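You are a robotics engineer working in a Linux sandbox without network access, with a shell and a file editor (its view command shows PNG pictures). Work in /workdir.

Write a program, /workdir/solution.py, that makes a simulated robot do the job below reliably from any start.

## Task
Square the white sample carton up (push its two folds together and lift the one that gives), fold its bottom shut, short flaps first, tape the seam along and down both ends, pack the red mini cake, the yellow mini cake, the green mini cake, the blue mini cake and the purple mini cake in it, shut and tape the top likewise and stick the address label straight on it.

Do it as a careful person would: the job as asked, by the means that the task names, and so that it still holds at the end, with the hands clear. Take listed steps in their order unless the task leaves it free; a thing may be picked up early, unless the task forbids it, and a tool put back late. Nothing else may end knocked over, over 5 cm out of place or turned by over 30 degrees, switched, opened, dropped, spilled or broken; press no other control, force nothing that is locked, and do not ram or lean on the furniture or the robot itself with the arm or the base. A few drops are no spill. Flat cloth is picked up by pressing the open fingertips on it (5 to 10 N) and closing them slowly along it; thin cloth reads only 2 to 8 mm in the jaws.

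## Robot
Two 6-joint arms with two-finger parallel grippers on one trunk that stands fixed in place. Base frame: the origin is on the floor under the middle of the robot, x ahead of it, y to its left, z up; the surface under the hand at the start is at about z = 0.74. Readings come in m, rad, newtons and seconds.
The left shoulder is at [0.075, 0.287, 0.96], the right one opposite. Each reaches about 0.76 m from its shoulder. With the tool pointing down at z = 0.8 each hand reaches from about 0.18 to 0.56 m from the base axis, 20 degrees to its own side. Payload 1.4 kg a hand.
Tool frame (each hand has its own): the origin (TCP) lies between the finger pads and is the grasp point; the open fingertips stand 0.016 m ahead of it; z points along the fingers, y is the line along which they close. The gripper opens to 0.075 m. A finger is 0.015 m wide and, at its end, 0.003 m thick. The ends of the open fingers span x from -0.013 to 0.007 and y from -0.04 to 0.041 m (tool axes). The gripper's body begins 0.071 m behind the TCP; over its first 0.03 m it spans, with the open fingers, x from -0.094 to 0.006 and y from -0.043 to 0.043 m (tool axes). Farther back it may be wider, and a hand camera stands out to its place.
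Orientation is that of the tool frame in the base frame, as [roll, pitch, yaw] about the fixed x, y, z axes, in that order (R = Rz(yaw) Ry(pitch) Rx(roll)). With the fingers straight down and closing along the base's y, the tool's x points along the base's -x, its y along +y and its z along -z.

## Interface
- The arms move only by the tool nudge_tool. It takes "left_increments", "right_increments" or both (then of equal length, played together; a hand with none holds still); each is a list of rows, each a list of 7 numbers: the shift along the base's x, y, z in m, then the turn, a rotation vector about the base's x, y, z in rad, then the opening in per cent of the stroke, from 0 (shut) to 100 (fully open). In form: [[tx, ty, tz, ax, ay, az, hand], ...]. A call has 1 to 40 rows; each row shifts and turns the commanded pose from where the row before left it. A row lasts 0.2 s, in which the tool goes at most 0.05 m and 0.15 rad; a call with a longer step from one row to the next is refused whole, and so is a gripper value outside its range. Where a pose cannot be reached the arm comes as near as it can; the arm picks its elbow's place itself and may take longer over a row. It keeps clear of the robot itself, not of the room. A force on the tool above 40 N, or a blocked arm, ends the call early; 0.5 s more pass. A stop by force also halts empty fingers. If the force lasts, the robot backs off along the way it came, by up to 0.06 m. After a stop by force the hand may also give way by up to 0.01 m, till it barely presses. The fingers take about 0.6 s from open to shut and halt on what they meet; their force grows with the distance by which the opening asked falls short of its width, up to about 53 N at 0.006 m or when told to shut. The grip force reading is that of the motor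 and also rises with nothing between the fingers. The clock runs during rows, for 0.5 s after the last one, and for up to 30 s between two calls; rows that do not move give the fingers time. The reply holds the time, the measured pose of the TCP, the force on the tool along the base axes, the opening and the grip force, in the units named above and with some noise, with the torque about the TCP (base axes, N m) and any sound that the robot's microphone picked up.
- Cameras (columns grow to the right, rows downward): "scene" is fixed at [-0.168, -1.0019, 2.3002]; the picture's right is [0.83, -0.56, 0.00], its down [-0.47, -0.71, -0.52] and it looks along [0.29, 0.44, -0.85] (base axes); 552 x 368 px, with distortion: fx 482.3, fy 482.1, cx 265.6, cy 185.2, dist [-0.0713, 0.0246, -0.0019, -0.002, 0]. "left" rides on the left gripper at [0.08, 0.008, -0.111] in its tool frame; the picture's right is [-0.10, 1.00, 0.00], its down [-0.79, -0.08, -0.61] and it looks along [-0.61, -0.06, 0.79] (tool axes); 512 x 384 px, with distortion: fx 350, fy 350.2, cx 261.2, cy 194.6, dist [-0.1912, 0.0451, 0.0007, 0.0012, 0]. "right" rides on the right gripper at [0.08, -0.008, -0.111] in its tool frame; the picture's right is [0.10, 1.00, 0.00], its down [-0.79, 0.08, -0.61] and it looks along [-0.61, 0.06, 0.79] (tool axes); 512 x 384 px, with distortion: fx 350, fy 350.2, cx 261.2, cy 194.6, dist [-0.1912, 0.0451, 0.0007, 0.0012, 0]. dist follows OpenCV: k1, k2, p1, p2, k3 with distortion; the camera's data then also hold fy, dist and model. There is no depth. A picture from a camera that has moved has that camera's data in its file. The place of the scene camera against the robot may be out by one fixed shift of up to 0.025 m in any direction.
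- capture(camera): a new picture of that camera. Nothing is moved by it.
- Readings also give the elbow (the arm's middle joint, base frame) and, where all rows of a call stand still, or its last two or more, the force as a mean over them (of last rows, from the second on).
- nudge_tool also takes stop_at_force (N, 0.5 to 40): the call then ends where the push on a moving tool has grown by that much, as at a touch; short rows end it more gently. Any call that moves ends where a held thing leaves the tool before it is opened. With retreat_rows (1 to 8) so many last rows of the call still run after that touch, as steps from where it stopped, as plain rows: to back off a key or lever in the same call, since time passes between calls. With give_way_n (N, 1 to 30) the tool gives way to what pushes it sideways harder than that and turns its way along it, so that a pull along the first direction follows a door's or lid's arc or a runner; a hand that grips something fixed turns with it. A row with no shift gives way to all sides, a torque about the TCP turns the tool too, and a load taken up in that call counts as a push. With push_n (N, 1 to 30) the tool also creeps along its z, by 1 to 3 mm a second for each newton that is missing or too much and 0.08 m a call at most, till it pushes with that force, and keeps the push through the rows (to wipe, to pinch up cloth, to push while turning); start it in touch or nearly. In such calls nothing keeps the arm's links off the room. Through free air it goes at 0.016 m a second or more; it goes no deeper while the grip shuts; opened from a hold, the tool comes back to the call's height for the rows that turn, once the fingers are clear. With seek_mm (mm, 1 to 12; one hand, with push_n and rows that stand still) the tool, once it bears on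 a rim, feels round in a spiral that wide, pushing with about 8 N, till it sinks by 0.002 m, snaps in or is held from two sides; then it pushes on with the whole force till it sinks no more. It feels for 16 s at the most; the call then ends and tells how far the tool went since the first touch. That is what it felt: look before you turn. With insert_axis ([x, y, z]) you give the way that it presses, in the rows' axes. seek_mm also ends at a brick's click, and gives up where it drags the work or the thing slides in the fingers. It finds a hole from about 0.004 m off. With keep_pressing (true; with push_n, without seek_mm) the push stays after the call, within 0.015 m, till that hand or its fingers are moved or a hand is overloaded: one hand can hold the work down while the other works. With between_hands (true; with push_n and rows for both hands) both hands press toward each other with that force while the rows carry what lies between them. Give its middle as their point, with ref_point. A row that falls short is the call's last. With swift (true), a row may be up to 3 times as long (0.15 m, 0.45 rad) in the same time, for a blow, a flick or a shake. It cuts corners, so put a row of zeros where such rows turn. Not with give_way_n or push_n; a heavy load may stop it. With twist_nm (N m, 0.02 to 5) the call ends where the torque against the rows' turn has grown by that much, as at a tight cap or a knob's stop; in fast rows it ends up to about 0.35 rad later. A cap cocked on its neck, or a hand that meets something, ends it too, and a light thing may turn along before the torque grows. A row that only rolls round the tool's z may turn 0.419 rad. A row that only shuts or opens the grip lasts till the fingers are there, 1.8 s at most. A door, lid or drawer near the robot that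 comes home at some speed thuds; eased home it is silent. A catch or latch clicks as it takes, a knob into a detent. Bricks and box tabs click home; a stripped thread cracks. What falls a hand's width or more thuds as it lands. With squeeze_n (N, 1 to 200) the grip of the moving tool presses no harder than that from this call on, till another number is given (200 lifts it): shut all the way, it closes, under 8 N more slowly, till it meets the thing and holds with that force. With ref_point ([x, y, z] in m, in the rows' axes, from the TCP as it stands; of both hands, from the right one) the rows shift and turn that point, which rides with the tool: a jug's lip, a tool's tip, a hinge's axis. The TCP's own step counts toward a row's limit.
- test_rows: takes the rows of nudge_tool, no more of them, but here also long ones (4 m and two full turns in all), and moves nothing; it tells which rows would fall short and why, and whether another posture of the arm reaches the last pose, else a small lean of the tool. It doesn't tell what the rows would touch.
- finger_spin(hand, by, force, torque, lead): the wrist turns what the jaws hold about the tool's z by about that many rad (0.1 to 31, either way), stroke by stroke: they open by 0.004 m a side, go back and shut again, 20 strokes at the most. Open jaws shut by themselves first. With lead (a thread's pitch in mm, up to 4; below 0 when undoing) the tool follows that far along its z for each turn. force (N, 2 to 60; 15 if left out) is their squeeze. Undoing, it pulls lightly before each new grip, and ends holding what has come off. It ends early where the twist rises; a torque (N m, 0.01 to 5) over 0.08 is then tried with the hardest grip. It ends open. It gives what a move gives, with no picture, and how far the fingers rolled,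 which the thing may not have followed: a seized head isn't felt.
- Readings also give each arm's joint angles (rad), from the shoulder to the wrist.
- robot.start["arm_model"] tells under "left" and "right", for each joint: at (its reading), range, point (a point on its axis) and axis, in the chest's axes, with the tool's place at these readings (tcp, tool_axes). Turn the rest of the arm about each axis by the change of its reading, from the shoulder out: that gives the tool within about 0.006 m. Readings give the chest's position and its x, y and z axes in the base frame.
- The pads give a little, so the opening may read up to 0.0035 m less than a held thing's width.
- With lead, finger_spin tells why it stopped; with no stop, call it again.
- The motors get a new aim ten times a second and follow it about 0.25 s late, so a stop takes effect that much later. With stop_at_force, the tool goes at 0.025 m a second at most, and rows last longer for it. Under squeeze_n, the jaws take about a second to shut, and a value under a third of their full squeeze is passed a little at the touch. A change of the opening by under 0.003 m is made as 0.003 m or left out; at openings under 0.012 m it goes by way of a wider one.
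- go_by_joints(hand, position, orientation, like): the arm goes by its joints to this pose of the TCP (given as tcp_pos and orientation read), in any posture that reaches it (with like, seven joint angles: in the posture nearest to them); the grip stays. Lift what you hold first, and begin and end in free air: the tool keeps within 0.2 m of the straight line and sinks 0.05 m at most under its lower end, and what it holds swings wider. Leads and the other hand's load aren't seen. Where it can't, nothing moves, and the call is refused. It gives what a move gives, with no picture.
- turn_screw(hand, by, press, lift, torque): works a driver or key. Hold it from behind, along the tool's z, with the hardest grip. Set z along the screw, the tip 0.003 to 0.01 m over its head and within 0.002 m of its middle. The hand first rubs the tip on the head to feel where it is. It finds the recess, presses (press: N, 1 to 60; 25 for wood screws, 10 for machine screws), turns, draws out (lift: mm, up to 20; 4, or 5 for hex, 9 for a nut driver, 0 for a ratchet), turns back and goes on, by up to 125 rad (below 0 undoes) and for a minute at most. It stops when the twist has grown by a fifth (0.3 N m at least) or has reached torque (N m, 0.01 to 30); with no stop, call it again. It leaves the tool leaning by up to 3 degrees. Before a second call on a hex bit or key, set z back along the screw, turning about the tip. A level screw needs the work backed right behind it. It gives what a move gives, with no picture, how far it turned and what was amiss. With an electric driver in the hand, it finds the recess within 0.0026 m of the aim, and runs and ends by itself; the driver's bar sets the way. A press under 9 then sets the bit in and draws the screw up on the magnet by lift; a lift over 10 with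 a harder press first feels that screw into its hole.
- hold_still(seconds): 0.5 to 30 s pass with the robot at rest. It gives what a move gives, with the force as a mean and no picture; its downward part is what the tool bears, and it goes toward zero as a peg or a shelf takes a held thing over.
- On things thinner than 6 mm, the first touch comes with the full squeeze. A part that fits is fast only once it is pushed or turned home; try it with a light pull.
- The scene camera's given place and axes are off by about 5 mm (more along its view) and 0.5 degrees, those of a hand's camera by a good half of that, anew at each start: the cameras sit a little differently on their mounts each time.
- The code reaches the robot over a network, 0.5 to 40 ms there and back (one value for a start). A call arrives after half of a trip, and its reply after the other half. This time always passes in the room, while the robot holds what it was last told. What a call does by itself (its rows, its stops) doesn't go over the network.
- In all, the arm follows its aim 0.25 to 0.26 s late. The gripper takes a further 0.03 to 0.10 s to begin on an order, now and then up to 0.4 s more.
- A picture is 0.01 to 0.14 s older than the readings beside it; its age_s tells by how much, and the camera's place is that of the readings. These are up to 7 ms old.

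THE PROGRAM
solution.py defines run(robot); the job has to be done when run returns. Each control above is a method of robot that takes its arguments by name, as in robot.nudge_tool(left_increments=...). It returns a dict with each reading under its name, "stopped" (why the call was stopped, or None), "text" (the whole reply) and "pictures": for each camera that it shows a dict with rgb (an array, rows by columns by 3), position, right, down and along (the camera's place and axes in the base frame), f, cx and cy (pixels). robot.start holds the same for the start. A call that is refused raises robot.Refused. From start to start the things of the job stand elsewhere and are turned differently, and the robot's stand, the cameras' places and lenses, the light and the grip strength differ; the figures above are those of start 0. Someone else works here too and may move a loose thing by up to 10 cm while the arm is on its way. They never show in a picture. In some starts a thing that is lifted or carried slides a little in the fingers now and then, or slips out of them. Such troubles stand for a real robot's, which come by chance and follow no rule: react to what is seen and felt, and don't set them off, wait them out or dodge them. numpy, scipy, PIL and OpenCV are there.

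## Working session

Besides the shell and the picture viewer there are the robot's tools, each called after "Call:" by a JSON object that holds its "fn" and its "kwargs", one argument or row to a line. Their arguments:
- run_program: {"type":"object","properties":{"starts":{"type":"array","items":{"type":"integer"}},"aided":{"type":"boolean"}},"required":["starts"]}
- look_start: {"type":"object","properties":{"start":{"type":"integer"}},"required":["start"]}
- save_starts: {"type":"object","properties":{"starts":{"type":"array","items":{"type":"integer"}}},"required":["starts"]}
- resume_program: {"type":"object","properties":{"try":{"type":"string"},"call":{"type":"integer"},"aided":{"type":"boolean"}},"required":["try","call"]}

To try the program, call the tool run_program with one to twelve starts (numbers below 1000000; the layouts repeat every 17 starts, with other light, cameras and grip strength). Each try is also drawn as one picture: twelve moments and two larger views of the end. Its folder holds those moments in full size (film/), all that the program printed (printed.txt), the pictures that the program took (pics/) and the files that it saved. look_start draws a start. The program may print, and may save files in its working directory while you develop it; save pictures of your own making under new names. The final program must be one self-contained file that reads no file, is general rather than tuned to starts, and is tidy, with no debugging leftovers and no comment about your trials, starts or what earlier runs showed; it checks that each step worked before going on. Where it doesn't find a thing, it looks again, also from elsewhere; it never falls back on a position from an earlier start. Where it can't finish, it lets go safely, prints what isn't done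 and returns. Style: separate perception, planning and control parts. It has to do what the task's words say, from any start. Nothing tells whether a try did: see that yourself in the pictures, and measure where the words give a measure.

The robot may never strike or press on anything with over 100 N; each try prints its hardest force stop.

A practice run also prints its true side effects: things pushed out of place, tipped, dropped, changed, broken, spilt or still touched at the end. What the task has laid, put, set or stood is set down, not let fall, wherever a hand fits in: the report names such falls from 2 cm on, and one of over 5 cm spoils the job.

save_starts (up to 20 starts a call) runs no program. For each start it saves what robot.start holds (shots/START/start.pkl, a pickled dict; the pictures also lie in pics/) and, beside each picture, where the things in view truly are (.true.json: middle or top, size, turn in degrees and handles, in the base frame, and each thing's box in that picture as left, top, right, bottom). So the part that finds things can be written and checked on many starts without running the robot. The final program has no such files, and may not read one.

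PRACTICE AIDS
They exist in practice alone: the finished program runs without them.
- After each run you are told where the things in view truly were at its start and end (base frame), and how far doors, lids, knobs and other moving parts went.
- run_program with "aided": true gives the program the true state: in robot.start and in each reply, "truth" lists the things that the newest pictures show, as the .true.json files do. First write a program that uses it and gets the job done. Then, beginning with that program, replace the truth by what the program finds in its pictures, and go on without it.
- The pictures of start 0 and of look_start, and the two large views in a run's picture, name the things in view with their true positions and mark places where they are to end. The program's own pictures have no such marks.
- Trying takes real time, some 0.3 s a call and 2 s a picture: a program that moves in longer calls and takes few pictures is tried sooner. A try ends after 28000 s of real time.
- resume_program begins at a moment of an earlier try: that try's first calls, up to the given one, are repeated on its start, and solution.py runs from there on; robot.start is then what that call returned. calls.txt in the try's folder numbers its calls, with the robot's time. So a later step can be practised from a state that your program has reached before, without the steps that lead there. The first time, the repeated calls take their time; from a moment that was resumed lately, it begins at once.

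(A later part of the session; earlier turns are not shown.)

View /workdir/tmp/m.png

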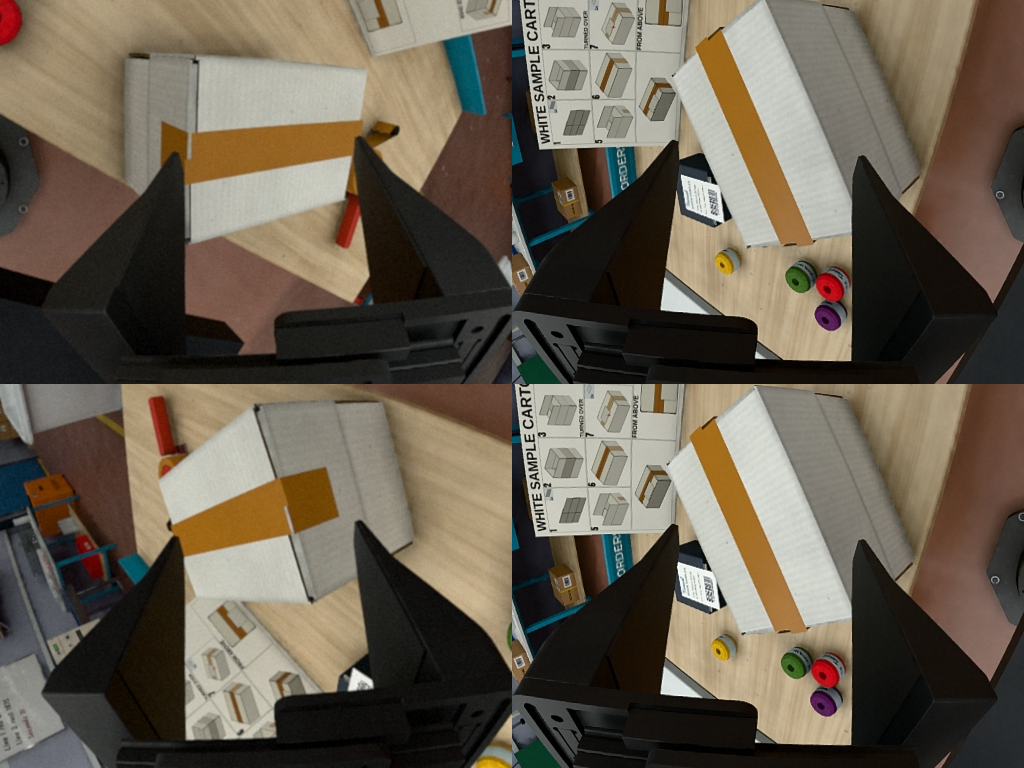

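```bash
cd /workdir/dev; ls; cat job.py
```

```text
__pycache__
brace.py
build.py
cmds.py
control.py
crop.py
da.sh
dbg.py
drive.py
dry.py
dryall.py
ed.py
finders.py
geometry.py
go.sh
gtrace.py
head.txt
job.py
jumps.py
lab.py
lab2.py
layouts.py
mont.py
mover.py
old
ov.py
planning.py
plans.py
pv.py
py
rec.py
rough.py
search.py
sl.sh
slip.py
stub.py
survey.py
sv.py
things.py
tr.sh
trace.py
views.py
worker.py
x1.py
x2.py
x3.py
x4.py
x5.py
x6.py
xp.py
from worker import *


# =====================================================================================
# Control: the steps of the job
# =====================================================================================
TOP_SPOTS = {"left": (-0.092, 0, TOP + 0.002), "right": (0.092, 0, TOP + 0.002)}


class Job(Worker):
    """Each step begins from the state that was last seen, so that it can be taken up again after a trouble."""

    def __init__(self, robot):
        super().__init__(robot)
        self.retry = 0

    # ---- the carton's place and shape ----------------------------------------------
    def drag(self, goal, spots, force=4):
        """Slide the carton to a pose with fingertips that press on it. They slip a little, so they go a little beyond."""
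        arms, carton = self.arms, self.carton
        for span in (1, 0.7):
            paths, merit = plan_drag(arms, carton, goal, {hand: vec(span, 1, 1) * spot for hand, spot in spots.items()})
            if merit > 0.03:
                break
        if merit < 0:
            goal = between(carton.T, goal, 0.6)
            paths, merit = plan_drag(arms, carton, goal, {"right": np.mean(list(spots.values()), 0)})
        require(merit, "drag the carton")
        arms.travel({**PARK, **{hand: raised(path[0], 0.04) for hand, path in paths.items()}}, 0)
        self.move({hand: [raised(path[0], 0.004), Step(path[0], -force * EZ)] for hand, path in paths.items()}, speed=0.06)
        ways = {hand: unit(tf(path[-1], TIP) - tf(path[0], TIP) + 1e-9) for hand, path in paths.items()}
        self.move({hand: [Step(shifted(T, 0.009 * ways[hand]), force * (0.33 * ways[hand] - EZ)) for T in path[1:]]
                   for hand, path in paths.items()}, speed=0.08)
        self.move({hand: [arms.where(hand), raised(arms.where(hand), 0.04)] for hand in paths}, speed=0.1)
        self.see_carton(carton.moved_to(goal))

    def make_room(self):
        """Bring the flat carton to where it can be squared, and the loose things out of its way."""
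        for enough in (0.06, 0.04, 0.02, 0, -0.02, -0.03):
            flat = self.carton
            there = plan_squaring_site(self.arms, flat, enough)
            self.clear(squaring_zone(self.arms, flat, there))
            if there is not flat:
                self.drag(there.T, {"left": (-0.15, 0.004, 0), "right": (0.11, 0.004, 0)}, 7)
            elif separation(self.see_carton(), flat) < 0.02:
                return
        raise Failure("the flat carton does not come to its place")

    def on_fold(self, flat):
        radius = norm(tf(self.arms.where("right"), TIP) - tf(on_table(*footing(flat)), (LENGTH / 2, 0, 0)))
        confirm(radius > 0.145, "the fingertip has slipped off the fold")

    def lead_fold(self, flat, *stages):
        """Lead the right fold along its arc through stages (angle, force), against the left fingertip on the other fold."""
        left, steps = fold_tool("left", flat, -0.125, 0), []
        for angle, force in stages:
            T = on_arc(flat, angle)
            push = force * unit(tf(left, TIP) - tf(T, TIP))
            steps.append((Step(left, -push * vec(1, 1, 0) - 2 * EZ), Step(T, push)))
        self.move(dict(zip(SIDE, zip(*steps))), speed=0.05)
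        self.on_fold(flat)

    def meet_groove(self, flat, height):
        """Set the left fingertip on the table at one fold of the flat carton, and the right one between the walls' ends at the other,
        at a height over the table as it feels it. The right hand repeats its approach till the joints' friction is made up for."""
        arms, u = self.arms, heading(footing(flat)[1])
        above = {"left": fold_tool("left", flat, -0.135, 0.008), "right": fold_tool("right", flat, 0.312, 0.008)}
        arms.travel({hand: raised(T, 0.04) for hand, T in above.items()}, 0)
        self.move({hand: [T] for hand, T in above.items()}, speed=0.08)
        arms.settle(above, 0.003, 1)
        self.move({hand: [Step(raised(arms.aimed(hand), -0.008), -4 * EZ)] for hand in SIDE}, speed=0.04, rest=1)
        goal = fold_tool("right", flat, 0.297, height + tf(arms.where("right"), TIP)[2] - TABLE_Z)
        T = shifted(goal, -0.003 * u - 0.001 * EZ)
        for _ in range(5):
            self.move({"left": [Step(fold_tool("left", flat, -0.122, 0), -2 * EZ)], "right": [shifted(T, 0.025 * u), T]}, speed=0.04)
            error = tf(goal, TIP) - tf(arms.where("right"), TIP)
            if abs(error[2]) < 0.0008:
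                break
            T = shifted(T, 0.8 * error - 0.5 * (error @ u) * u)

    def buckle(self, flat):
        """Push the flat carton's folds together and lift the right one."""
        arms, u = self.arms, heading(footing(flat)[1])
        self.meet_groove(flat, (0.0072, 0.0058, 0.0086)[self.retry % 3])
        left, right = fold_tool("left", flat, -0.125, 0), arms.aimed("right")
        for force, lift in ((3, 0), (12, 0), (25, 0), (25, 0.007), (25, 0.02)):
            self.move({"left": [Step(left, force * u - 2 * EZ)], "right": [Step(raised(right, lift), -force * u)]}, speed=0.03)
            self.on_fold(flat)
        self.lead_fold(flat, (15, 25), (25, 22), (35, 17))
        opened = norm(tf(arms.where("right"), TIP) - tf(arms.where("left"), TIP)) < 0.389
        if not opened:
            self.lead_fold(flat, (15, 17), (2, 12))
        confirm(opened, "the carton has not opened")

    def meet_fold(self, flat, angle):
        """Set the fingertips on both folds of a carton that stands partly open."""
        arms, u = self.arms, heading(footing(flat)[1])
        left, right = fold_tool("left", flat, -0.137, 0), on_arc(flat, angle)
        outward = unit(heading(footing(flat)[1]) * np.cos(angle * DEG / 2) + EZ * np.sin(angle * DEG / 2))
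        arms.travel({"left": raised(shifted(left, -0.01 * u), 0.04), "right": shifted(right, 0.04 * outward)}, 0)
        self.move({"left": [raised(left, 0.006), Step(left, -2 * EZ)], "right": [shifted(right, 0.016 * outward)]}, speed=0.06)
        arms.settle({"right": shifted(right, 0.016 * outward)}, 0.001)
        self.lead_fold(flat, (angle, 3), (angle, np.interp(angle, (20, 60, 90), (20, 9, 6))))

    def lean_over(self, flat, angle, seconds):
        """Lead the walls from their angle over to the other side and keep them there, so that they spring back square."""
        press = unit(-EZ - 0.22 * heading(footing(flat)[1]))
        self.lead_fold(flat, *[stage for stage in ((45, 13), (55, 10), (65, 8), (78, 6)) if stage[0] > angle], (max(angle, 90), 6))
        self.move({"left": [fold_tool("left", flat, -0.16, 0.04), fold_tool("left", flat, -0.24, 0.12)],
                   "right": [Step(on_arc(flat, 94), 8 * press), Step(on_arc(flat, 98), 11 * press)]})
        self.go("right", *[Step(on_arc(flat, angle), 10 * press) for angle in (108, 116, 124, 132, 137)], speed=0.05)
        self.arms.rest(seconds)
        self.go("right", *[Step(on_arc(flat, angle), 2 * press) for angle in (125, 112, 100)], raised(on_arc(flat, 94), 0.008),
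                raised(on_arc(flat, 94), 0.05), speed=0.06)
        self.see_carton(flat.sheared(0))

    def square(self):
        for seconds in (6, 10, 20):
            if self.carton.shear < 4 * DEG:
                break
            angle = 90 - self.carton.shear / DEG
            if angle < 12:
                self.make_room()
            self.guesses = [self.carton.sheared(shear * DEG) for shear in (0, 45)]
            if angle < 12:
                self.buckle(self.carton)
            else:
                self.meet_fold(self.carton, angle)
            self.lean_over(self.carton, angle, seconds)
        confirm(abs(self.carton.shear) < 12 * DEG, "the carton is not square")

    def stand_up(self, foot):
        arms, carton = self.arms, self.carton
        meet, path, merit, standing = plan_stand_up(arms, carton, standing_site(arms, STANDING_YAW), foot)
        require(merit, "stand the carton up")
        arms.travel({"left": PARK["left"], "right": drawn_back(meet, FLAP_ENTRY)}, 0.05)
        self.arrive("right", meet, speed=0.06)
        self.go("right", Step(between(meet, path[0], 0.5), opening=0.02), Step(path[0], opening=0), rest=3, speed=0.05)
        confirm(0.0012 < arms.width("right") < 0.009, "the right hand has missed the flap")
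        self.guesses = [standing.folded({FAR_FLAP: -10 * DEG}), carton]
        self.go("right", *[raised(T, -0.004 * (k >= 4)) for k, T in enumerate(path)][1:], speed=0.06, rest=1)
        arms.grip("right", 0.05)
        self.go("right", drawn_back(path[-1], 0.045), speed=0.08)
        confirm(not self.see_carton().lies, "the carton has fallen back")

    def lay_down(self):
        arms = self.arms
        for _ in range(3):
            there = plan_turning_site(arms, self.carton)
            if there is self.carton:
                break
            self.drag(there.T, TOP_SPOTS)
        path, merit, lying_down = plan_lay_down(arms, self.carton)
        require(merit, "lay the carton down")
        arms.travel({"left": PARK["left"], "right": raised(path[0], 0.04)}, 0)
        self.arrive("right", raised(path[0], 0.008), speed=0.06)
        arms.bias["right"] = (arms.aimed("right") - raised(path[0], 0.008))[:3, 3]
        self.guesses = [lying_down.moved_to(shifted(lying_down.T, 0.05 * lying_down.T[:3, 2])), self.carton]
        arms.track([{"right": [Step(T, -force * EZ)]} for T, force in zip(path, (4, 4, 3, 2, 1.5))], np.eye(3)[:2], speed=0.04)
        self.go("right", *[shifted(T, arms.bias["right"]) for T in path[5:]], speed=0.03)
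        confirm(self.see_carton().lies, "the carton has not tipped over")

    def upend(self):
        """Stand the squared carton on its top flaps."""
        if self.carton.lies:
            self.square()
            self.stand_up(HEIGHT / 2 + FLAP)

    def turn_over(self):
        if self.carton.shut:
            self.lay_down()
        if self.carton.lies:
            self.stand_up(TOP)
        self.spread()

    # ---- flaps ---------------------------------------------------------------------
    def spread(self):
        """Slide the open carton to its site and bend its long flaps outward, clear of the short ones."""
        arms, site = self.arms, standing_site(self.arms, FOLDING_YAW)
        if self.carton.gapes and stands_at(self.carton, site, 0.025, 5 * DEG):
            return
        paths, merit, spread = plan_spread(arms, self.carton, site, -46 * DEG)
        if merit < 0:
            self.slide_to(site)
            paths, merit, spread = plan_spread(arms, self.carton, site, -46 * DEG)
        require(merit, "spread the long flaps")
        self.pinch(paths)
        self.move({hand: [Step(T, -EZ) for T in path[2:5]] for hand, path in paths.items()}, speed=0.06)
        arms.rest(4)
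        self.move({hand: [path[3], Step(path[3], opening=PINCH_OPENING)] for hand, path in paths.items()}, speed=0.08)
        self.move({hand: [path[5]] for hand, path in paths.items()})
        flaps = self.see_carton(spread).flaps
        confirm(max(flaps[key] for key in LONG_FLAPS) < -4 * DEG, "the long flaps do not stay spread")

    def fold(self, hand, pinch, roll, press, holding=None):
        """Bend a flap and keep the fingertip on it. The other hand, if it is holding a flap down, leaves when this one takes over."""
        arms = self.arms
        self.pinch({hand: pinch})
        self.go(hand, *roll[:3], speed=0.07)
        if holding:
            self.leave_flap(OTHER[hand], holding)
            self.park(OTHER[hand])
        for steps, speed in ((roll[3:], 0.07), (press[:2], 0.018), (press[2:] + press[-1:], 0.07)):
            arms.track([{hand: [step]} for step in steps], EZ[None], speed=speed)

    def leave_flap(self, hand, steps):
        self.go(hand, steps[-2].T, raised(steps[2].T, 0.01), raised(steps[2].T, 0.06), speed=0.08)

    def fold_alone(self, hand, key, last, seconds):
        arms, carton = self.arms, self.carton
        plan = plan_fold(arms, hand, carton, key, last)
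        self.park(OTHER[hand])
        self.fold(hand, *plan)
        arms.rest(seconds)
        self.leave_flap(hand, plan[2])
        self.see_carton(carton.folded({key: 0.64 * (last - 12) * DEG}))

    def crease(self, hand, key, last):
        """Bend a flap far beyond level, so that it springs back to level."""
        arms, carton = self.arms, self.carton
        steps = plan_crease(arms, hand, carton, key, last)
        arms.travel({OTHER[hand]: PARK[OTHER[hand]], hand: raised(steps[0].T, 0.03)}, steps[0].opening)
        arms.track([{hand: [step]} for step in steps[:1] * 2 + steps + steps[-1:]], speed=0.05, squeeze_n=18)
        arms.rest(2)
        self.go(hand, *[Step(step.T, opening=step.opening) for step in steps[-2::-1]], raised(steps[0].T, 0.03), speed=0.06, squeeze_n=200)
        self.see_carton(carton.folded({key: PI / 2}))

    def fold_right_flap(self):
        if self.carton.flaps[RIGHT_FLAP] < 42 * DEG:
            self.fold_alone("right", RIGHT_FLAP, 100, 3 + 4 * self.retry)
            confirm(self.carton.flaps[RIGHT_FLAP] > 42 * DEG, "the right flap has sprung back")
        for last, enough in ((152, 82), (158, 80), (162, 75)):
            if self.carton.flaps[RIGHT_FLAP] < enough * DEG:
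                self.crease("right", RIGHT_FLAP, last)
        confirm(self.carton.flaps[RIGHT_FLAP] > 71 * DEG, "the right flap does not stay down")

    def fold_far_flap(self):
        """The right hand folds the left short flap and holds it down till the far flap lies over it."""
        arms, carton = self.arms, self.carton
        short, far = plan_trapping(arms, carton)
        self.park("left")
        self.guesses = [carton.folded({LEFT_FLAP: 87 * DEG, FAR_FLAP: 50 * DEG})]
        self.fold("right", *short)
        self.fold("left", *far, holding=short[2])
        arms.rest(6)
        self.leave_flap("left", far[2])
        confirm(self.see_carton().traps_short_flaps, "the far flap does not lie over the short ones")

    def slide_to(self, site):
        for _ in range(2):
            if stands_at(self.carton, site, 0.016, 4 * DEG):
                break
            if self.carton.shut:
                self.drag(raised(site, self.carton.T[2, 3] - TABLE_Z), TOP_SPOTS)
                continue
            hand, path, there = plan_slide(self.arms, self.carton, site)
            self.park(OTHER[hand])
            self.pinch({hand: path})
            self.go(hand, Step(path[2], -0.5 * EZ), speed=0.04, turn=0.15)
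            self.arms.settle({hand: path[2]}, 0.003, 2)
            self.go(hand, Step(path[2], opening=PINCH_OPENING), path[3], speed=0.08)
            self.see_carton(there)

    def hold_long_flaps(self):
        """Leaves the left hand holding both flaps down."""
        arms, carton = self.arms, self.carton
        hold = plan_press(arms, "left", carton, -0.075, STROKE, alone=False)
        astride = shifted(hold, np.mean(carton.gap) * carton.T[:3, 1])
        arms.travel({"left": raised(astride, 0.085)}, STROKE)
        self.arrive("left", raised(astride, 0.07), speed=0.06)
        self.go("left", raised(arms.aimed("left"), -0.025), Step(raised(hold, 0.025), -3 * EZ), Step(hold, -10 * EZ), Step(hold, -16 * EZ), speed=0.04)
        carton = self.see_carton(carton.closed(), carton.closed(60 * DEG), hands=["right"])
        self.guesses = [carton.closed(), carton.closed(52 * DEG)]
        confirm(carton.shut, "the long flaps are not down")

    def close(self):
        """Fold the upper flaps shut, short ones first, and tape them."""
        if self.is_taped():
            return
        self.stage_gun()
        if not self.carton.traps_short_flaps:
            self.spread()
            self.fold_right_flap()
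            self.fold_far_flap()
        for seconds in (6, 8, 12):
            if np.ptp(self.carton.gap) > 0.061:
                self.fold_alone("left", min(LONG_FLAPS, key=self.carton.flaps.get), 90, seconds)
        confirm(np.ptp(self.carton.gap) < 0.069, "the long flaps have sprung back")
        self.slide_to(standing_site(self.arms, TAPING_YAW))
        self.hold_long_flaps()
        self.tape()
        confirm(self.is_taped(), "the tape does not run along the seam and down both ends")

    # ---- tape ----------------------------------------------------------------------
    def tape(self):
        arms, carton = self.arms, self.carton
        R = carton.T[:3, :3]
        raises, merit = plan_taping(arms, carton, TAPING_GRIP)
        require(merit, "tape the seam")

        def step(x, z, raise_by, fx=0.0, fz=0.0):
            return Step(gun_upright(carton, x, z, raise_by) @ TAPING_GRIP, R @ vec(fx, 0, fz), inv(TAPING_GRIP)[:3, 3])

        def run(steps):
            for s in steps:
                pressing = R.T @ s.wrench[:3]
                brace = Step(arms.aimed("left"), -HOLDING_FORCE * EZ - 0.6 * pressing[0] * R[:, 0])
                arms.track([{"right": [s]}], R.T[np.abs(pressing) < 1.2], meanwhile={"left": [brace]}, speed=0.05)

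        steps = [step(x, z, raise_by, fx, fz) for (x, z, _, _, fx, fz), raise_by in zip(TAPE_PATH, raises)]
        cuts = [step(-WALL_RUN, TAPE_PATH[-1][1], raise_by, 4, 0) for raise_by in (42, 50, 56, 62)]
        off = step(-WALL_RUN - 0.025, TAPE_PATH[-1][1], 42)
        self.take_gun(TAPING_GRIP)
        hold = plan_hold(arms, carton, steps[HAND_OVER:] + cuts + [off])
        arms.travel({"right": steps[0].T}, speed=0.15, turn=0.5)
        run(steps[:HAND_OVER + 1])
        self.go("left", arms.aimed("left"), raised(arms.aimed("left"), 0.035))
        arms.travel({"left": raised(hold, 0.03)}, 0)
        self.go("left", hold, Step(hold, -16 * EZ), speed=0.06)
        run(steps[HAND_OVER + 1:])
        for cut in cuts:
            run([cut])
            if arms.heard("snap"):
                break
        self.move({"right": [off], "left": [Step(hold, -12 * EZ)]}, speed=0.05)
        self.go("left", hold, raised(hold, 0.03))
        self.park("left")
        self.put_down("right")
        self.see_carton()

    def is_taped(self):
        """Judge the tape by the last look at the carton and by one more at its right end."""
        carton = self.carton
        if not carton.shut or taped_share(carton, self.seen, -0.115, 0.115) < 0.85 or taped_depth(carton, self.seen, -1) < 0.028:
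            return False
        try:
            self.view_from(["right"], carton.at(END, 0, 0.02), 0.33, carton.T[:3, :3] @ vec(-1, 0.2, -0.2))
        except Failure:
            self.view_from(["right"], carton.at(END, 0, 0.02), 0.33, carton.T[:3, :3] @ vec(-1, 0.3, -0.6))
        return taped_depth(carton, self.look(["right"]), 1) >= 0.028

    # ---- cakes and label -----------------------------------------------------------
    def pack(self, name):
        arms = self.arms
        if name not in self.things and holds(self.carton, name, self.seen):
            return
        self.spread()
        paths, setting = plan_packing(arms, self.carton, COLOURS.index(name))

        def merits():
            return np.minimum(setting, cake_merits(arms, "right", name, self.known(name).T).max(1) + 0.04)

        enough = min(0.09, setting.max() - 0.02)
        if merits().max() < enough:
            self.move_cake(name, self.carton.points(), setting > enough)
        self.park("left")
        tilt = best(range(len(paths)), merits(), "pack the %s cake" % name, 0.2, -0.0002 * np.abs(CAKE_TILTS))
        entry, above, low, there, clear = paths[tilt]
        self.pick_cake("right", name, tilt)
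        arms.travel({"right": entry}, speed=0.16, turn=0.55)
        confirm(not self.carton_has_moved("right"), "the carton has been moved")
        self.arrive("right", above, speed=0.1)
        arms.bias["right"] = (arms.aimed("right") - above)[:3, 3]
        arms.track([{"right": [Step(T)]} for T in (low, there, raised(there, -0.004))], speed=0.06)
        del self.loads["right"]
        arms.let_go("right", 0.066)
        self.go("right", clear, entry, speed=0.1)
        arms.grip("right", STROKE, 1, squeeze_n=200)
        confirm(holds(self.see_carton(), name, self.seen), "the %s cake does not show in the carton" % name)

    def take_label(self):
        """Peel the label off its feeder by its free end. Returns the tool's pose in the label's frame."""
        arms, carton = self.arms, self.carton
        self.park("right")
        feeder = self.see("feeder", "left", 0.33)
        label = feeder.T
        confirm(share("white", self.seen, label, (-0.02, 0.05), (-0.03, 0.03)) > 0.4, "there is no label on the feeder")
        way = np.array([label, shifted(label, -0.04 * label[:3, 0]), label_on(carton, 0, 0.012, 12), label_on(carton, 0.07, 0.07, 20)])
        grip = best(LABEL_GRIPS, arms.merits("left", way[:, None] @ LABEL_GRIPS, 0.035, ("feeder", "carton"), ends=0).min(0), "take the label",
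                    0.15, -0.001 * np.arange(len(LABEL_GRIPS)))
        arms.travel({"left": way[1] @ grip}, 0.035)
        self.arrive("left", label @ grip, speed=0.04)
        arms.grip("left", 0, 5)
        self.go("left", *[shifted(label @ grip, rise * EZ - back * label[:3, 0]) for rise, back in ((0.015, 0.005), (0.05, 0.03))], speed=0.025)
        self.go("left", shifted(label @ grip, 0.14 * EZ - 0.06 * label[:3, 0]), speed=0.06)
        arms.take("left", carried(inv(grip), balls((-0.03, 0, -0.015), (0.03, 0, -0.055), 0.04, 2)))
        return grip

    def lay_label(self, grip):
        """Lower the label onto the carton, free end first; the right hand holds that end while the left lets go."""
        arms = self.arms
        for _ in range(3):
            carton = self.carton
            arms.travel({"left": label_on(carton, 0, 0.1) @ grip}, speed=0.12, turn=0.4)
            if not self.carton_has_moved("left"):
                break
        self.arrive("left", label_on(carton, 0, 0.075, 5) @ grip, speed=0.05)
        offset = (arms.aimed("left") - label_on(carton, 0, 0.075, 5) @ grip)[:3, 3]
        self.go("left", *[shifted(label_on(carton, 0, height, pitch) @ grip, offset) for height, pitch in ((0.04, 15), (0.012, 12))], speed=0.03)
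        arms.take("left", NOTHING)
        dab = plan_press(arms, "right", carton, 0.015, alone=False)
        arms.travel({"right": raised(dab, 0.05)}, 0)
        self.go("right", dab, Step(dab, -8 * EZ), speed=0.05)
        arms.grip("left", 0.014)
        self.go("left", label_on(carton, 0.05, 0.012, 12) @ grip, speed=0.02)
        self.go("left", label_on(carton, 0.07, 0.07, 20) @ grip)
        self.go("right", dab, raised(dab, 0.05))

    def is_labelled(self):
        """Whether, in the last look at the carton, something hides the middle of its tape."""
        return taped_share(self.carton, self.seen, -0.055, 0.025) < 0.25

    def stick_label(self):
        self.see_carton()
        if not self.is_labelled():
            self.lay_label(self.take_label())
        self.park("left")
        for x in (0.028, -0.015, -0.055):
            dab = plan_press(self.arms, "right", self.carton, x, 0.04)
            self.arms.travel({"right": raised(dab, 0.04)}, 0.04)
            self.go("right", dab, Step(dab, -7 * EZ), dab, raised(dab, 0.04), speed=0.06)
        self.see_carton()
        confirm(self.is_labelled(), "the label does not show on the carton")

    # ---- the whole job -------------------------------------------------------------
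    def steps(self):
        return [("find the things", self.survey), ("square the carton up", self.upend), ("fold and tape its bottom", self.close),
                ("turn it over", self.turn_over), *[("pack the %s cake" % name, functools.partial(self.pack, name)) for name in COLOURS],
                ("shut and tape the top", self.close), ("stick the label on", self.stick_label)]

    def attempt(self, step, tries=6):
        """Take a step, again after each trouble. Returns whether it worked."""
        troubles = Failure, self.arms.robot.Refused
        for self.retry in range(tries):
            try:
                step()
                return True
            except troubles as trouble:
                print("Trouble: %s." % trouble)
            with contextlib.suppress(*troubles):
                self.recover()
        return False


def run(robot):
    job = Job(robot)
    left_to_do = [what for what, _ in itertools.dropwhile(lambda step: job.attempt(step[1]), job.steps())]
    for what, step in (("put the tape gun back", job.return_gun), ("draw the hands back", functools.partial(job.park, *SIDE))):
        if not job.attempt(step, 3):
            left_to_do.append(what)
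    print("Not done: %s." % "; ".join(left_to_do) if left_to_do else "The carton is packed, taped and labelled.")
```

```bash
cd /workdir/dev; cat worker.py
```

```text
from plans import *


# =====================================================================================
# Control: looking at the things and handling the loose ones
# =====================================================================================
SURVEY = {
    "left": [(-0.4, -0.4, 2.1, 1.3, 1.3, -1.6), (0.8, 0.1, 2.1, 1.1, 2.4, -1.0), (0.6, 0.3, 1.4, 1.2, 1.8, -0.8),
             (0.6, 0.1, 1.6, 1.0, 1.6, 0.4), (0.4, -0.4, 2.3, 0.4, 1.2, 1.7), (0.2, 0.0, 2.2, 0.3, 0.8, 1.4),
             (0.2, 0.4, 1.7, 1.3, 0.8, 1.6), (0.0, 0.0, 1.5, 1.4, 1.57, 0.0)],
    "right": [(0.7, -0.1, 2.2, 0.5, 2.4, -0.9), (0.0, -0.2, 2.2, 0.7, 2.3, -1.8), (-0.8, 0.4, 1.4, 1.3, 1.6, -1.1),
              (-0.8, 0.0, 2.1, 0.9, 0.9, 1.4), (-0.3, 0.0, 1.7, 1.3, 1.8, 1.6), (0.4, 0.2, 1.3, 1.4, 1.5, 1.5),
              (0.2, 0.3, 1.9, 0.8, 0.8, 1.8), (0.0, -0.1, 1.5, 1.3, 1.57, 0.0)]}
SIGHT = {"left": unit(vec(0.25, -0.6, -0.75)), "right": unit(vec(0.4, 0.3, -0.85))}
LOOKOUTS = (("left", 0.4, 0.05), ("right", 0.42, -0.55), ("left", 0.6, 0.2), ("right", 0.3, -0.25), ("left", 0.62, -0.1),
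            ("right", 0.65, -0.4), ("left", 0.3, 0.3), ("right", 0.45, -0.1))


def confirm(condition, otherwise):
    if not condition:
        raise Failure(otherwise)


class Worker:
    """Keeps track of where the things are, and takes and puts the loose ones."""

    def __init__(self, robot):
        self.arms = Mover(robot)
        self.things = self.arms.things
        self.palettes = {}
        self.seen = []      # the evidence of the last look
        self.guesses = []   # states in which the present motion may leave the carton
        self.loads = {}     # for a hand that holds something: its name, the thing where it lay, and the tool's pose in its frame
        self.gun_home = None

    @property
    def carton(self):
        return self.things["carton"]

    # ---- looking -------------------------------------------------------------------
    def survey(self):
        """Look over the whole table, calibrate the arms on it and find the things."""
        arms, views = self.arms, []
        arms.swing({hand: [PARK[hand]] for hand in SIDE})
        for hand in SIDE:
            for posture in SURVEY[hand]:
                arms.jump(hand, vec(*posture))
                arms.rest()
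                views.append(arms.look(hand))
            arms.jump(hand, PARK[hand])
        models, misfit = calibrate(views)
        confirm(misfit < 1.5, "the views of the table do not fit together")
        arms.adopt(models)
        self.palettes = {hand: Palette([view for view in views if view.hand == hand]) for hand in SIDE}
        self.things.update(find_things([Evidence(view, self.palettes[view.hand]) for view in views]))
        for name in SOUGHT:
            self.known(name)

    def look(self, hands, on_wood=None):
        arms = self.arms
        arms.rest()
        self.seen = [Evidence(arms.look(hand), self.palettes[hand], arms.spheres(OTHER[hand], arms.where(OTHER[hand])), on_wood) for hand in hands]
        return self.seen

    def view_from(self, hands, target, distance=0.42, sight=None):
        def viewpoints(hands):
            return {hand: plan_view(self.arms, hand, target, SIGHT[hand] if sight is None else sight, distance) for hand in hands}

        try:
            self.arms.travel(viewpoints(hands), STROKE)
        except Failure:
            for hand in hands:
                self.arms.travel(viewpoints([hand]), STROKE)

    def look_for(self, name, thing):
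        """Search the whole table for a thing, from more and more places."""
        evidences, others = [], [other for key, other in self.things.items() if key not in (name, "table")]
        for hand, x, y in LOOKOUTS:
            with contextlib.suppress(Failure):
                self.park(OTHER[hand])
                self.view_from([hand], vec(x, y, TABLE_Z), 0.5, vec(x - 0.2, 0, -0.7))
                evidences += self.look([hand])
                found = find_anywhere(thing, evidences, self.things["bench"], others)
                if found:
                    self.things[name] = found
                    return found
        raise Failure("the %s is not to be found" % (name + " cake" * (name in COLOURS)))

    def known(self, name):
        return self.things.get(name) or self.look_for(name, SOUGHT[name])

    def still_there(self, name, hand, tolerance, **options):
        """Measure a thing anew from where the hand is. One that does not show is no longer known."""
        expected = self.things.pop(name)
        found = find(expected, self.look([hand]), **options)
        confirm(found, "the %s is gone from its place" % (name + " cake" * (name in COLOURS)))
        self.things[name] = found
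        return separation(found, expected) < tolerance

    def see(self, name, hand, distance):
        for _ in range(3):
            self.view_from([hand], self.known(name).middle, distance)
            if self.still_there(name, hand, 0.04):
                break
        return self.things[name]

    def see_carton(self, *guesses, hands=tuple(SIDE)):
        """Measure the carton anew, and note loose things that have moved. The given hands are free to move for a good view."""
        guesses, self.guesses = guesses or self.guesses or [self.carton], []
        for _ in range(3):
            self.things["carton"] = guesses[0]
            self.view_from(hands, guesses[0].middle)
            self.look(SIDE, lambda points: np.abs(self.things["bench"].inside(points) - 0.25) < 0.25)
            self.things["carton"] = find_carton(guesses, self.seen)
            if norm(self.carton.middle - guesses[0].middle) < 0.05:
                break
            guesses = [self.carton]
        if likeness(self.carton, self.seen) < 0.6:
            self.look_for("carton", self.carton)
        self.things.update(find_moved({name: self.things[name] for name in ("gun", *COLOURS) if name in self.things}, self.seen))
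        return self.carton

    def carton_has_moved(self, hand):
        """A glance from a hand that has come to the carton; in doubt, the other hand goes to measure it anew."""
        expected = self.carton
        found = find(expected, self.look([hand]), shown=0.2)
        if found and separation(found, expected) < 0.02:
            return False
        return separation(self.see_carton(hands=[OTHER[hand]]), expected) > 0.02

    # ---- small motions -------------------------------------------------------------
    def park(self, *hands):
        away = [hand for hand in hands if np.abs(self.arms.posture(hand) - PARK[hand]).max() > 0.02]
        self.arms.travel({hand: PARK[hand] for hand in away})

    def move(self, paths, **options):
        stop = self.arms.follow(paths, **options)
        confirm(not stop, "an arm was stopped: %s" % stop)

    def go(self, hand, *path, **options):
        self.move({hand: path}, **options)

    def arrive(self, hand, T, **options):
        self.go(hand, T, **options)
        self.arms.settle({hand: T})

    def pinch(self, paths):
        """Hands come by the first pose of their paths to the second, and take a flap there."""
        arms, poses = self.arms, {hand: path[1] for hand, path in paths.items()}
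        arms.travel({hand: path[0] for hand, path in paths.items()}, PINCH_OPENING)
        self.move({hand: [T] for hand, T in poses.items()}, speed=0.08)
        arms.settle(poses, 0.003, 2)
        self.move({hand: [Step(arms.aimed(hand), opening=0)] for hand in poses}, rest=3)
        for hand in poses:
            confirm(0.0012 < arms.width(hand) < 0.009, "the %s hand has missed the flap" % hand)

    def withdraw(self, hand):
        """Open a hand and draw it back from whatever it touches."""
        arms, here = self.arms, self.arms.where(hand)
        arms.let_go(hand, min(STROKE, max(PINCH_OPENING, arms.width(hand) + 0.01)))
        for T in (raised(drawn_back(here, 0.04), 0.015), raised(drawn_back(here, 0.05), 0.08)):
            if arms.merits(hand, T, without=("carton",), alone=False) > 0:
                arms.go(hand, T)

    def recover(self):
        """After a trouble: stop pressing, put back what the hands still hold, draw them away and look at the carton."""
        arms = self.arms
        arms.follow({hand: [arms.where(hand)] for hand in SIDE})
        for hand in list(self.loads):
            if arms.width(hand) < self.loads[hand][1].THICKNESS:
                del self.loads[hand]
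        for hand in sorted(SIDE, key=lambda hand: hand not in self.loads):
            with contextlib.suppress(Failure):
                self.put_down(hand) if hand in self.loads else self.withdraw(hand)
        self.park(*(set(SIDE) - set(self.loads)))
        for hand in list(self.loads):
            self.put_down(hand)
        for hand in SIDE:
            arms.grip(hand, STROKE, 1, squeeze_n=200)
        if "carton" in self.things:
            self.see_carton(self.carton, *self.guesses)

    # ---- loose things --------------------------------------------------------------
    def lift(self, hand, name, grip, height, speed):
        thing = self.things.pop(name)
        self.loads[hand] = name, thing, grip
        self.arms.take(hand, carried(inv(grip), thing.BALLS), thing.MASS, tf(inv(grip), thing.CENTRE))
        self.go(hand, raised(thing.T @ grip, height), speed=speed)

    def put_down(self, hand, T=None):
        """Set what the hand holds on the table, with the tool at T or else where it was taken."""
        arms, (name, thing, grip) = self.arms, self.loads[hand]
        T = thing.T @ grip if T is None else T
        arms.travel({hand: raised(T, 0.05)}, speed=0.14, turn=0.5)
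        self.go(hand, raised(T, 0.015), speed=0.08)
        arms.settle({hand: raised(T, 0.015)}, 0.004, 1)
        self.go(hand, Step(raised(arms.aimed(hand), -0.016), -5 * thing.MASS * EZ, tf(inv(grip), thing.CENTRE)), speed=0.04)
        del self.loads[hand]
        self.things[name] = thing.moved_to(T @ inv(grip))
        arms.let_go(hand, min(STROKE, arms.width(hand) + 0.028))
        self.go(hand, raised(T, 0.06))
        arms.grip(hand, STROKE, 1, squeeze_n=200)

    def pick_cake(self, hand, name, tilt):
        """Take a cake with the given tilt of the tool."""
        arms, grips = self.arms, cake_grips([CAKE_TILTS[tilt]], CAKE_YAWS)
        for _ in range(3):
            cake = self.things[name]
            swing = np.abs(arms.model[hand].rough_joints(cake.T @ grips) - arms.posture(hand)).max(1)
            grip = best(grips, cake_merits(arms, hand, name, cake.T)[tilt], "take the %s cake" % name, 0.15, -0.005 * swing)
            arms.travel({hand: raised(cake.T @ grip, 0.06)}, CAKE_OPENING)
            if self.still_there(name, hand, 0.015):
                break
        T = self.things[name].T @ grip
        self.go(hand, raised(T, 0.04), raised(T, 0.002), speed=0.08)
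        arms.settle({hand: T})
        arms.grip(hand, 0, 8, squeeze_n=3)
        confirm(0.044 < arms.width(hand) < 0.06, "the %s cake is not in the hand" % name)
        self.lift(hand, name, grip, 0.07, 0.1)

    def move_cake(self, name, zone, tilts=None):
        hand, tilt, there = plan_cake_move(self.arms, name, zone, tilts)
        self.park(OTHER[hand])
        self.pick_cake(hand, name, tilt)
        self.put_down(hand, there)

    def take_gun(self, grip):
        arms = self.arms
        for _ in range(3):
            gun = self.see("gun", "right", 0.36)
            require(gun_merits(arms, gun, grip[None])[0], "take the tape gun")
            arms.travel({"right": raised(gun.T @ grip, 0.07)}, STROKE)
            if stays(gun, self.look(["right"])):
                break
        self.go("right", Step(raised(gun.T @ grip, 0.05), opening=0.05), gun.T @ grip, speed=0.08)
        arms.settle({"right": gun.T @ grip})
        arms.grip("right", 0, 5)
        confirm(0.017 < arms.width("right") < 0.031, "the tape gun is not in the hand")
        self.gun_home = self.gun_home or gun
        self.lift("right", "gun", grip, 0.05, 0.05)

    def move_gun(self, places, liking, taping=False):
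        grip, place = plan_gun_move(self.arms, self.things["gun"], places, liking, taping)
        self.take_gun(grip)
        self.put_down("right", place.T @ grip)

    def stage_gun(self):
        """Lay the gun so that the hand can take it for taping."""
        gun = self.known("gun")
        if gun_merits(self.arms, gun, TAPING_GRIP[None])[0] < 0.03:
            places = gun_places((22, 28, 34, 40))
            self.move_gun(places, [-separation(place, self.gun_home or gun) for place in places], True)

    def return_gun(self):
        home = self.gun_home
        if home and separation(self.known("gun"), home) > 0.02:
            nearer = unit((arm_base("right") - home.middle) * vec(1, 1, 0))
            self.move_gun([home.moved_to(shifted(home.T, shift * nearer)) for shift in (0, 0.012, 0.024)], (0, -1, -2))
            confirm(separation(self.see("gun", "right", 0.36), home) < 0.05, "the tape gun is not back in its place")

    def clear(self, zone):
        """Move the cakes and the gun away from the zone's points, and fetch cakes that the carton would hem in."""
        arms = self.arms
        for name in COLOURS:
            if self.known(name) and (clearance(arms, zone, [name]) < 0.012 or hemmed_in(arms, name)):
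                self.move_cake(name, zone)
        gun = self.known("gun")
        if clearance(arms, zone, ["gun"]) < 0.012:
            places = [place for place in gun_places((0, 12, 24, 30, 36)) if min(block.distance(zone).min() for block in place.blocks()) > 0.02]
            self.move_gun(places, [0.2 * (gun_merits(arms, place, TAPING_GRIP[None])[0] > 0.06) - separation(place, gun) for place in places])
```

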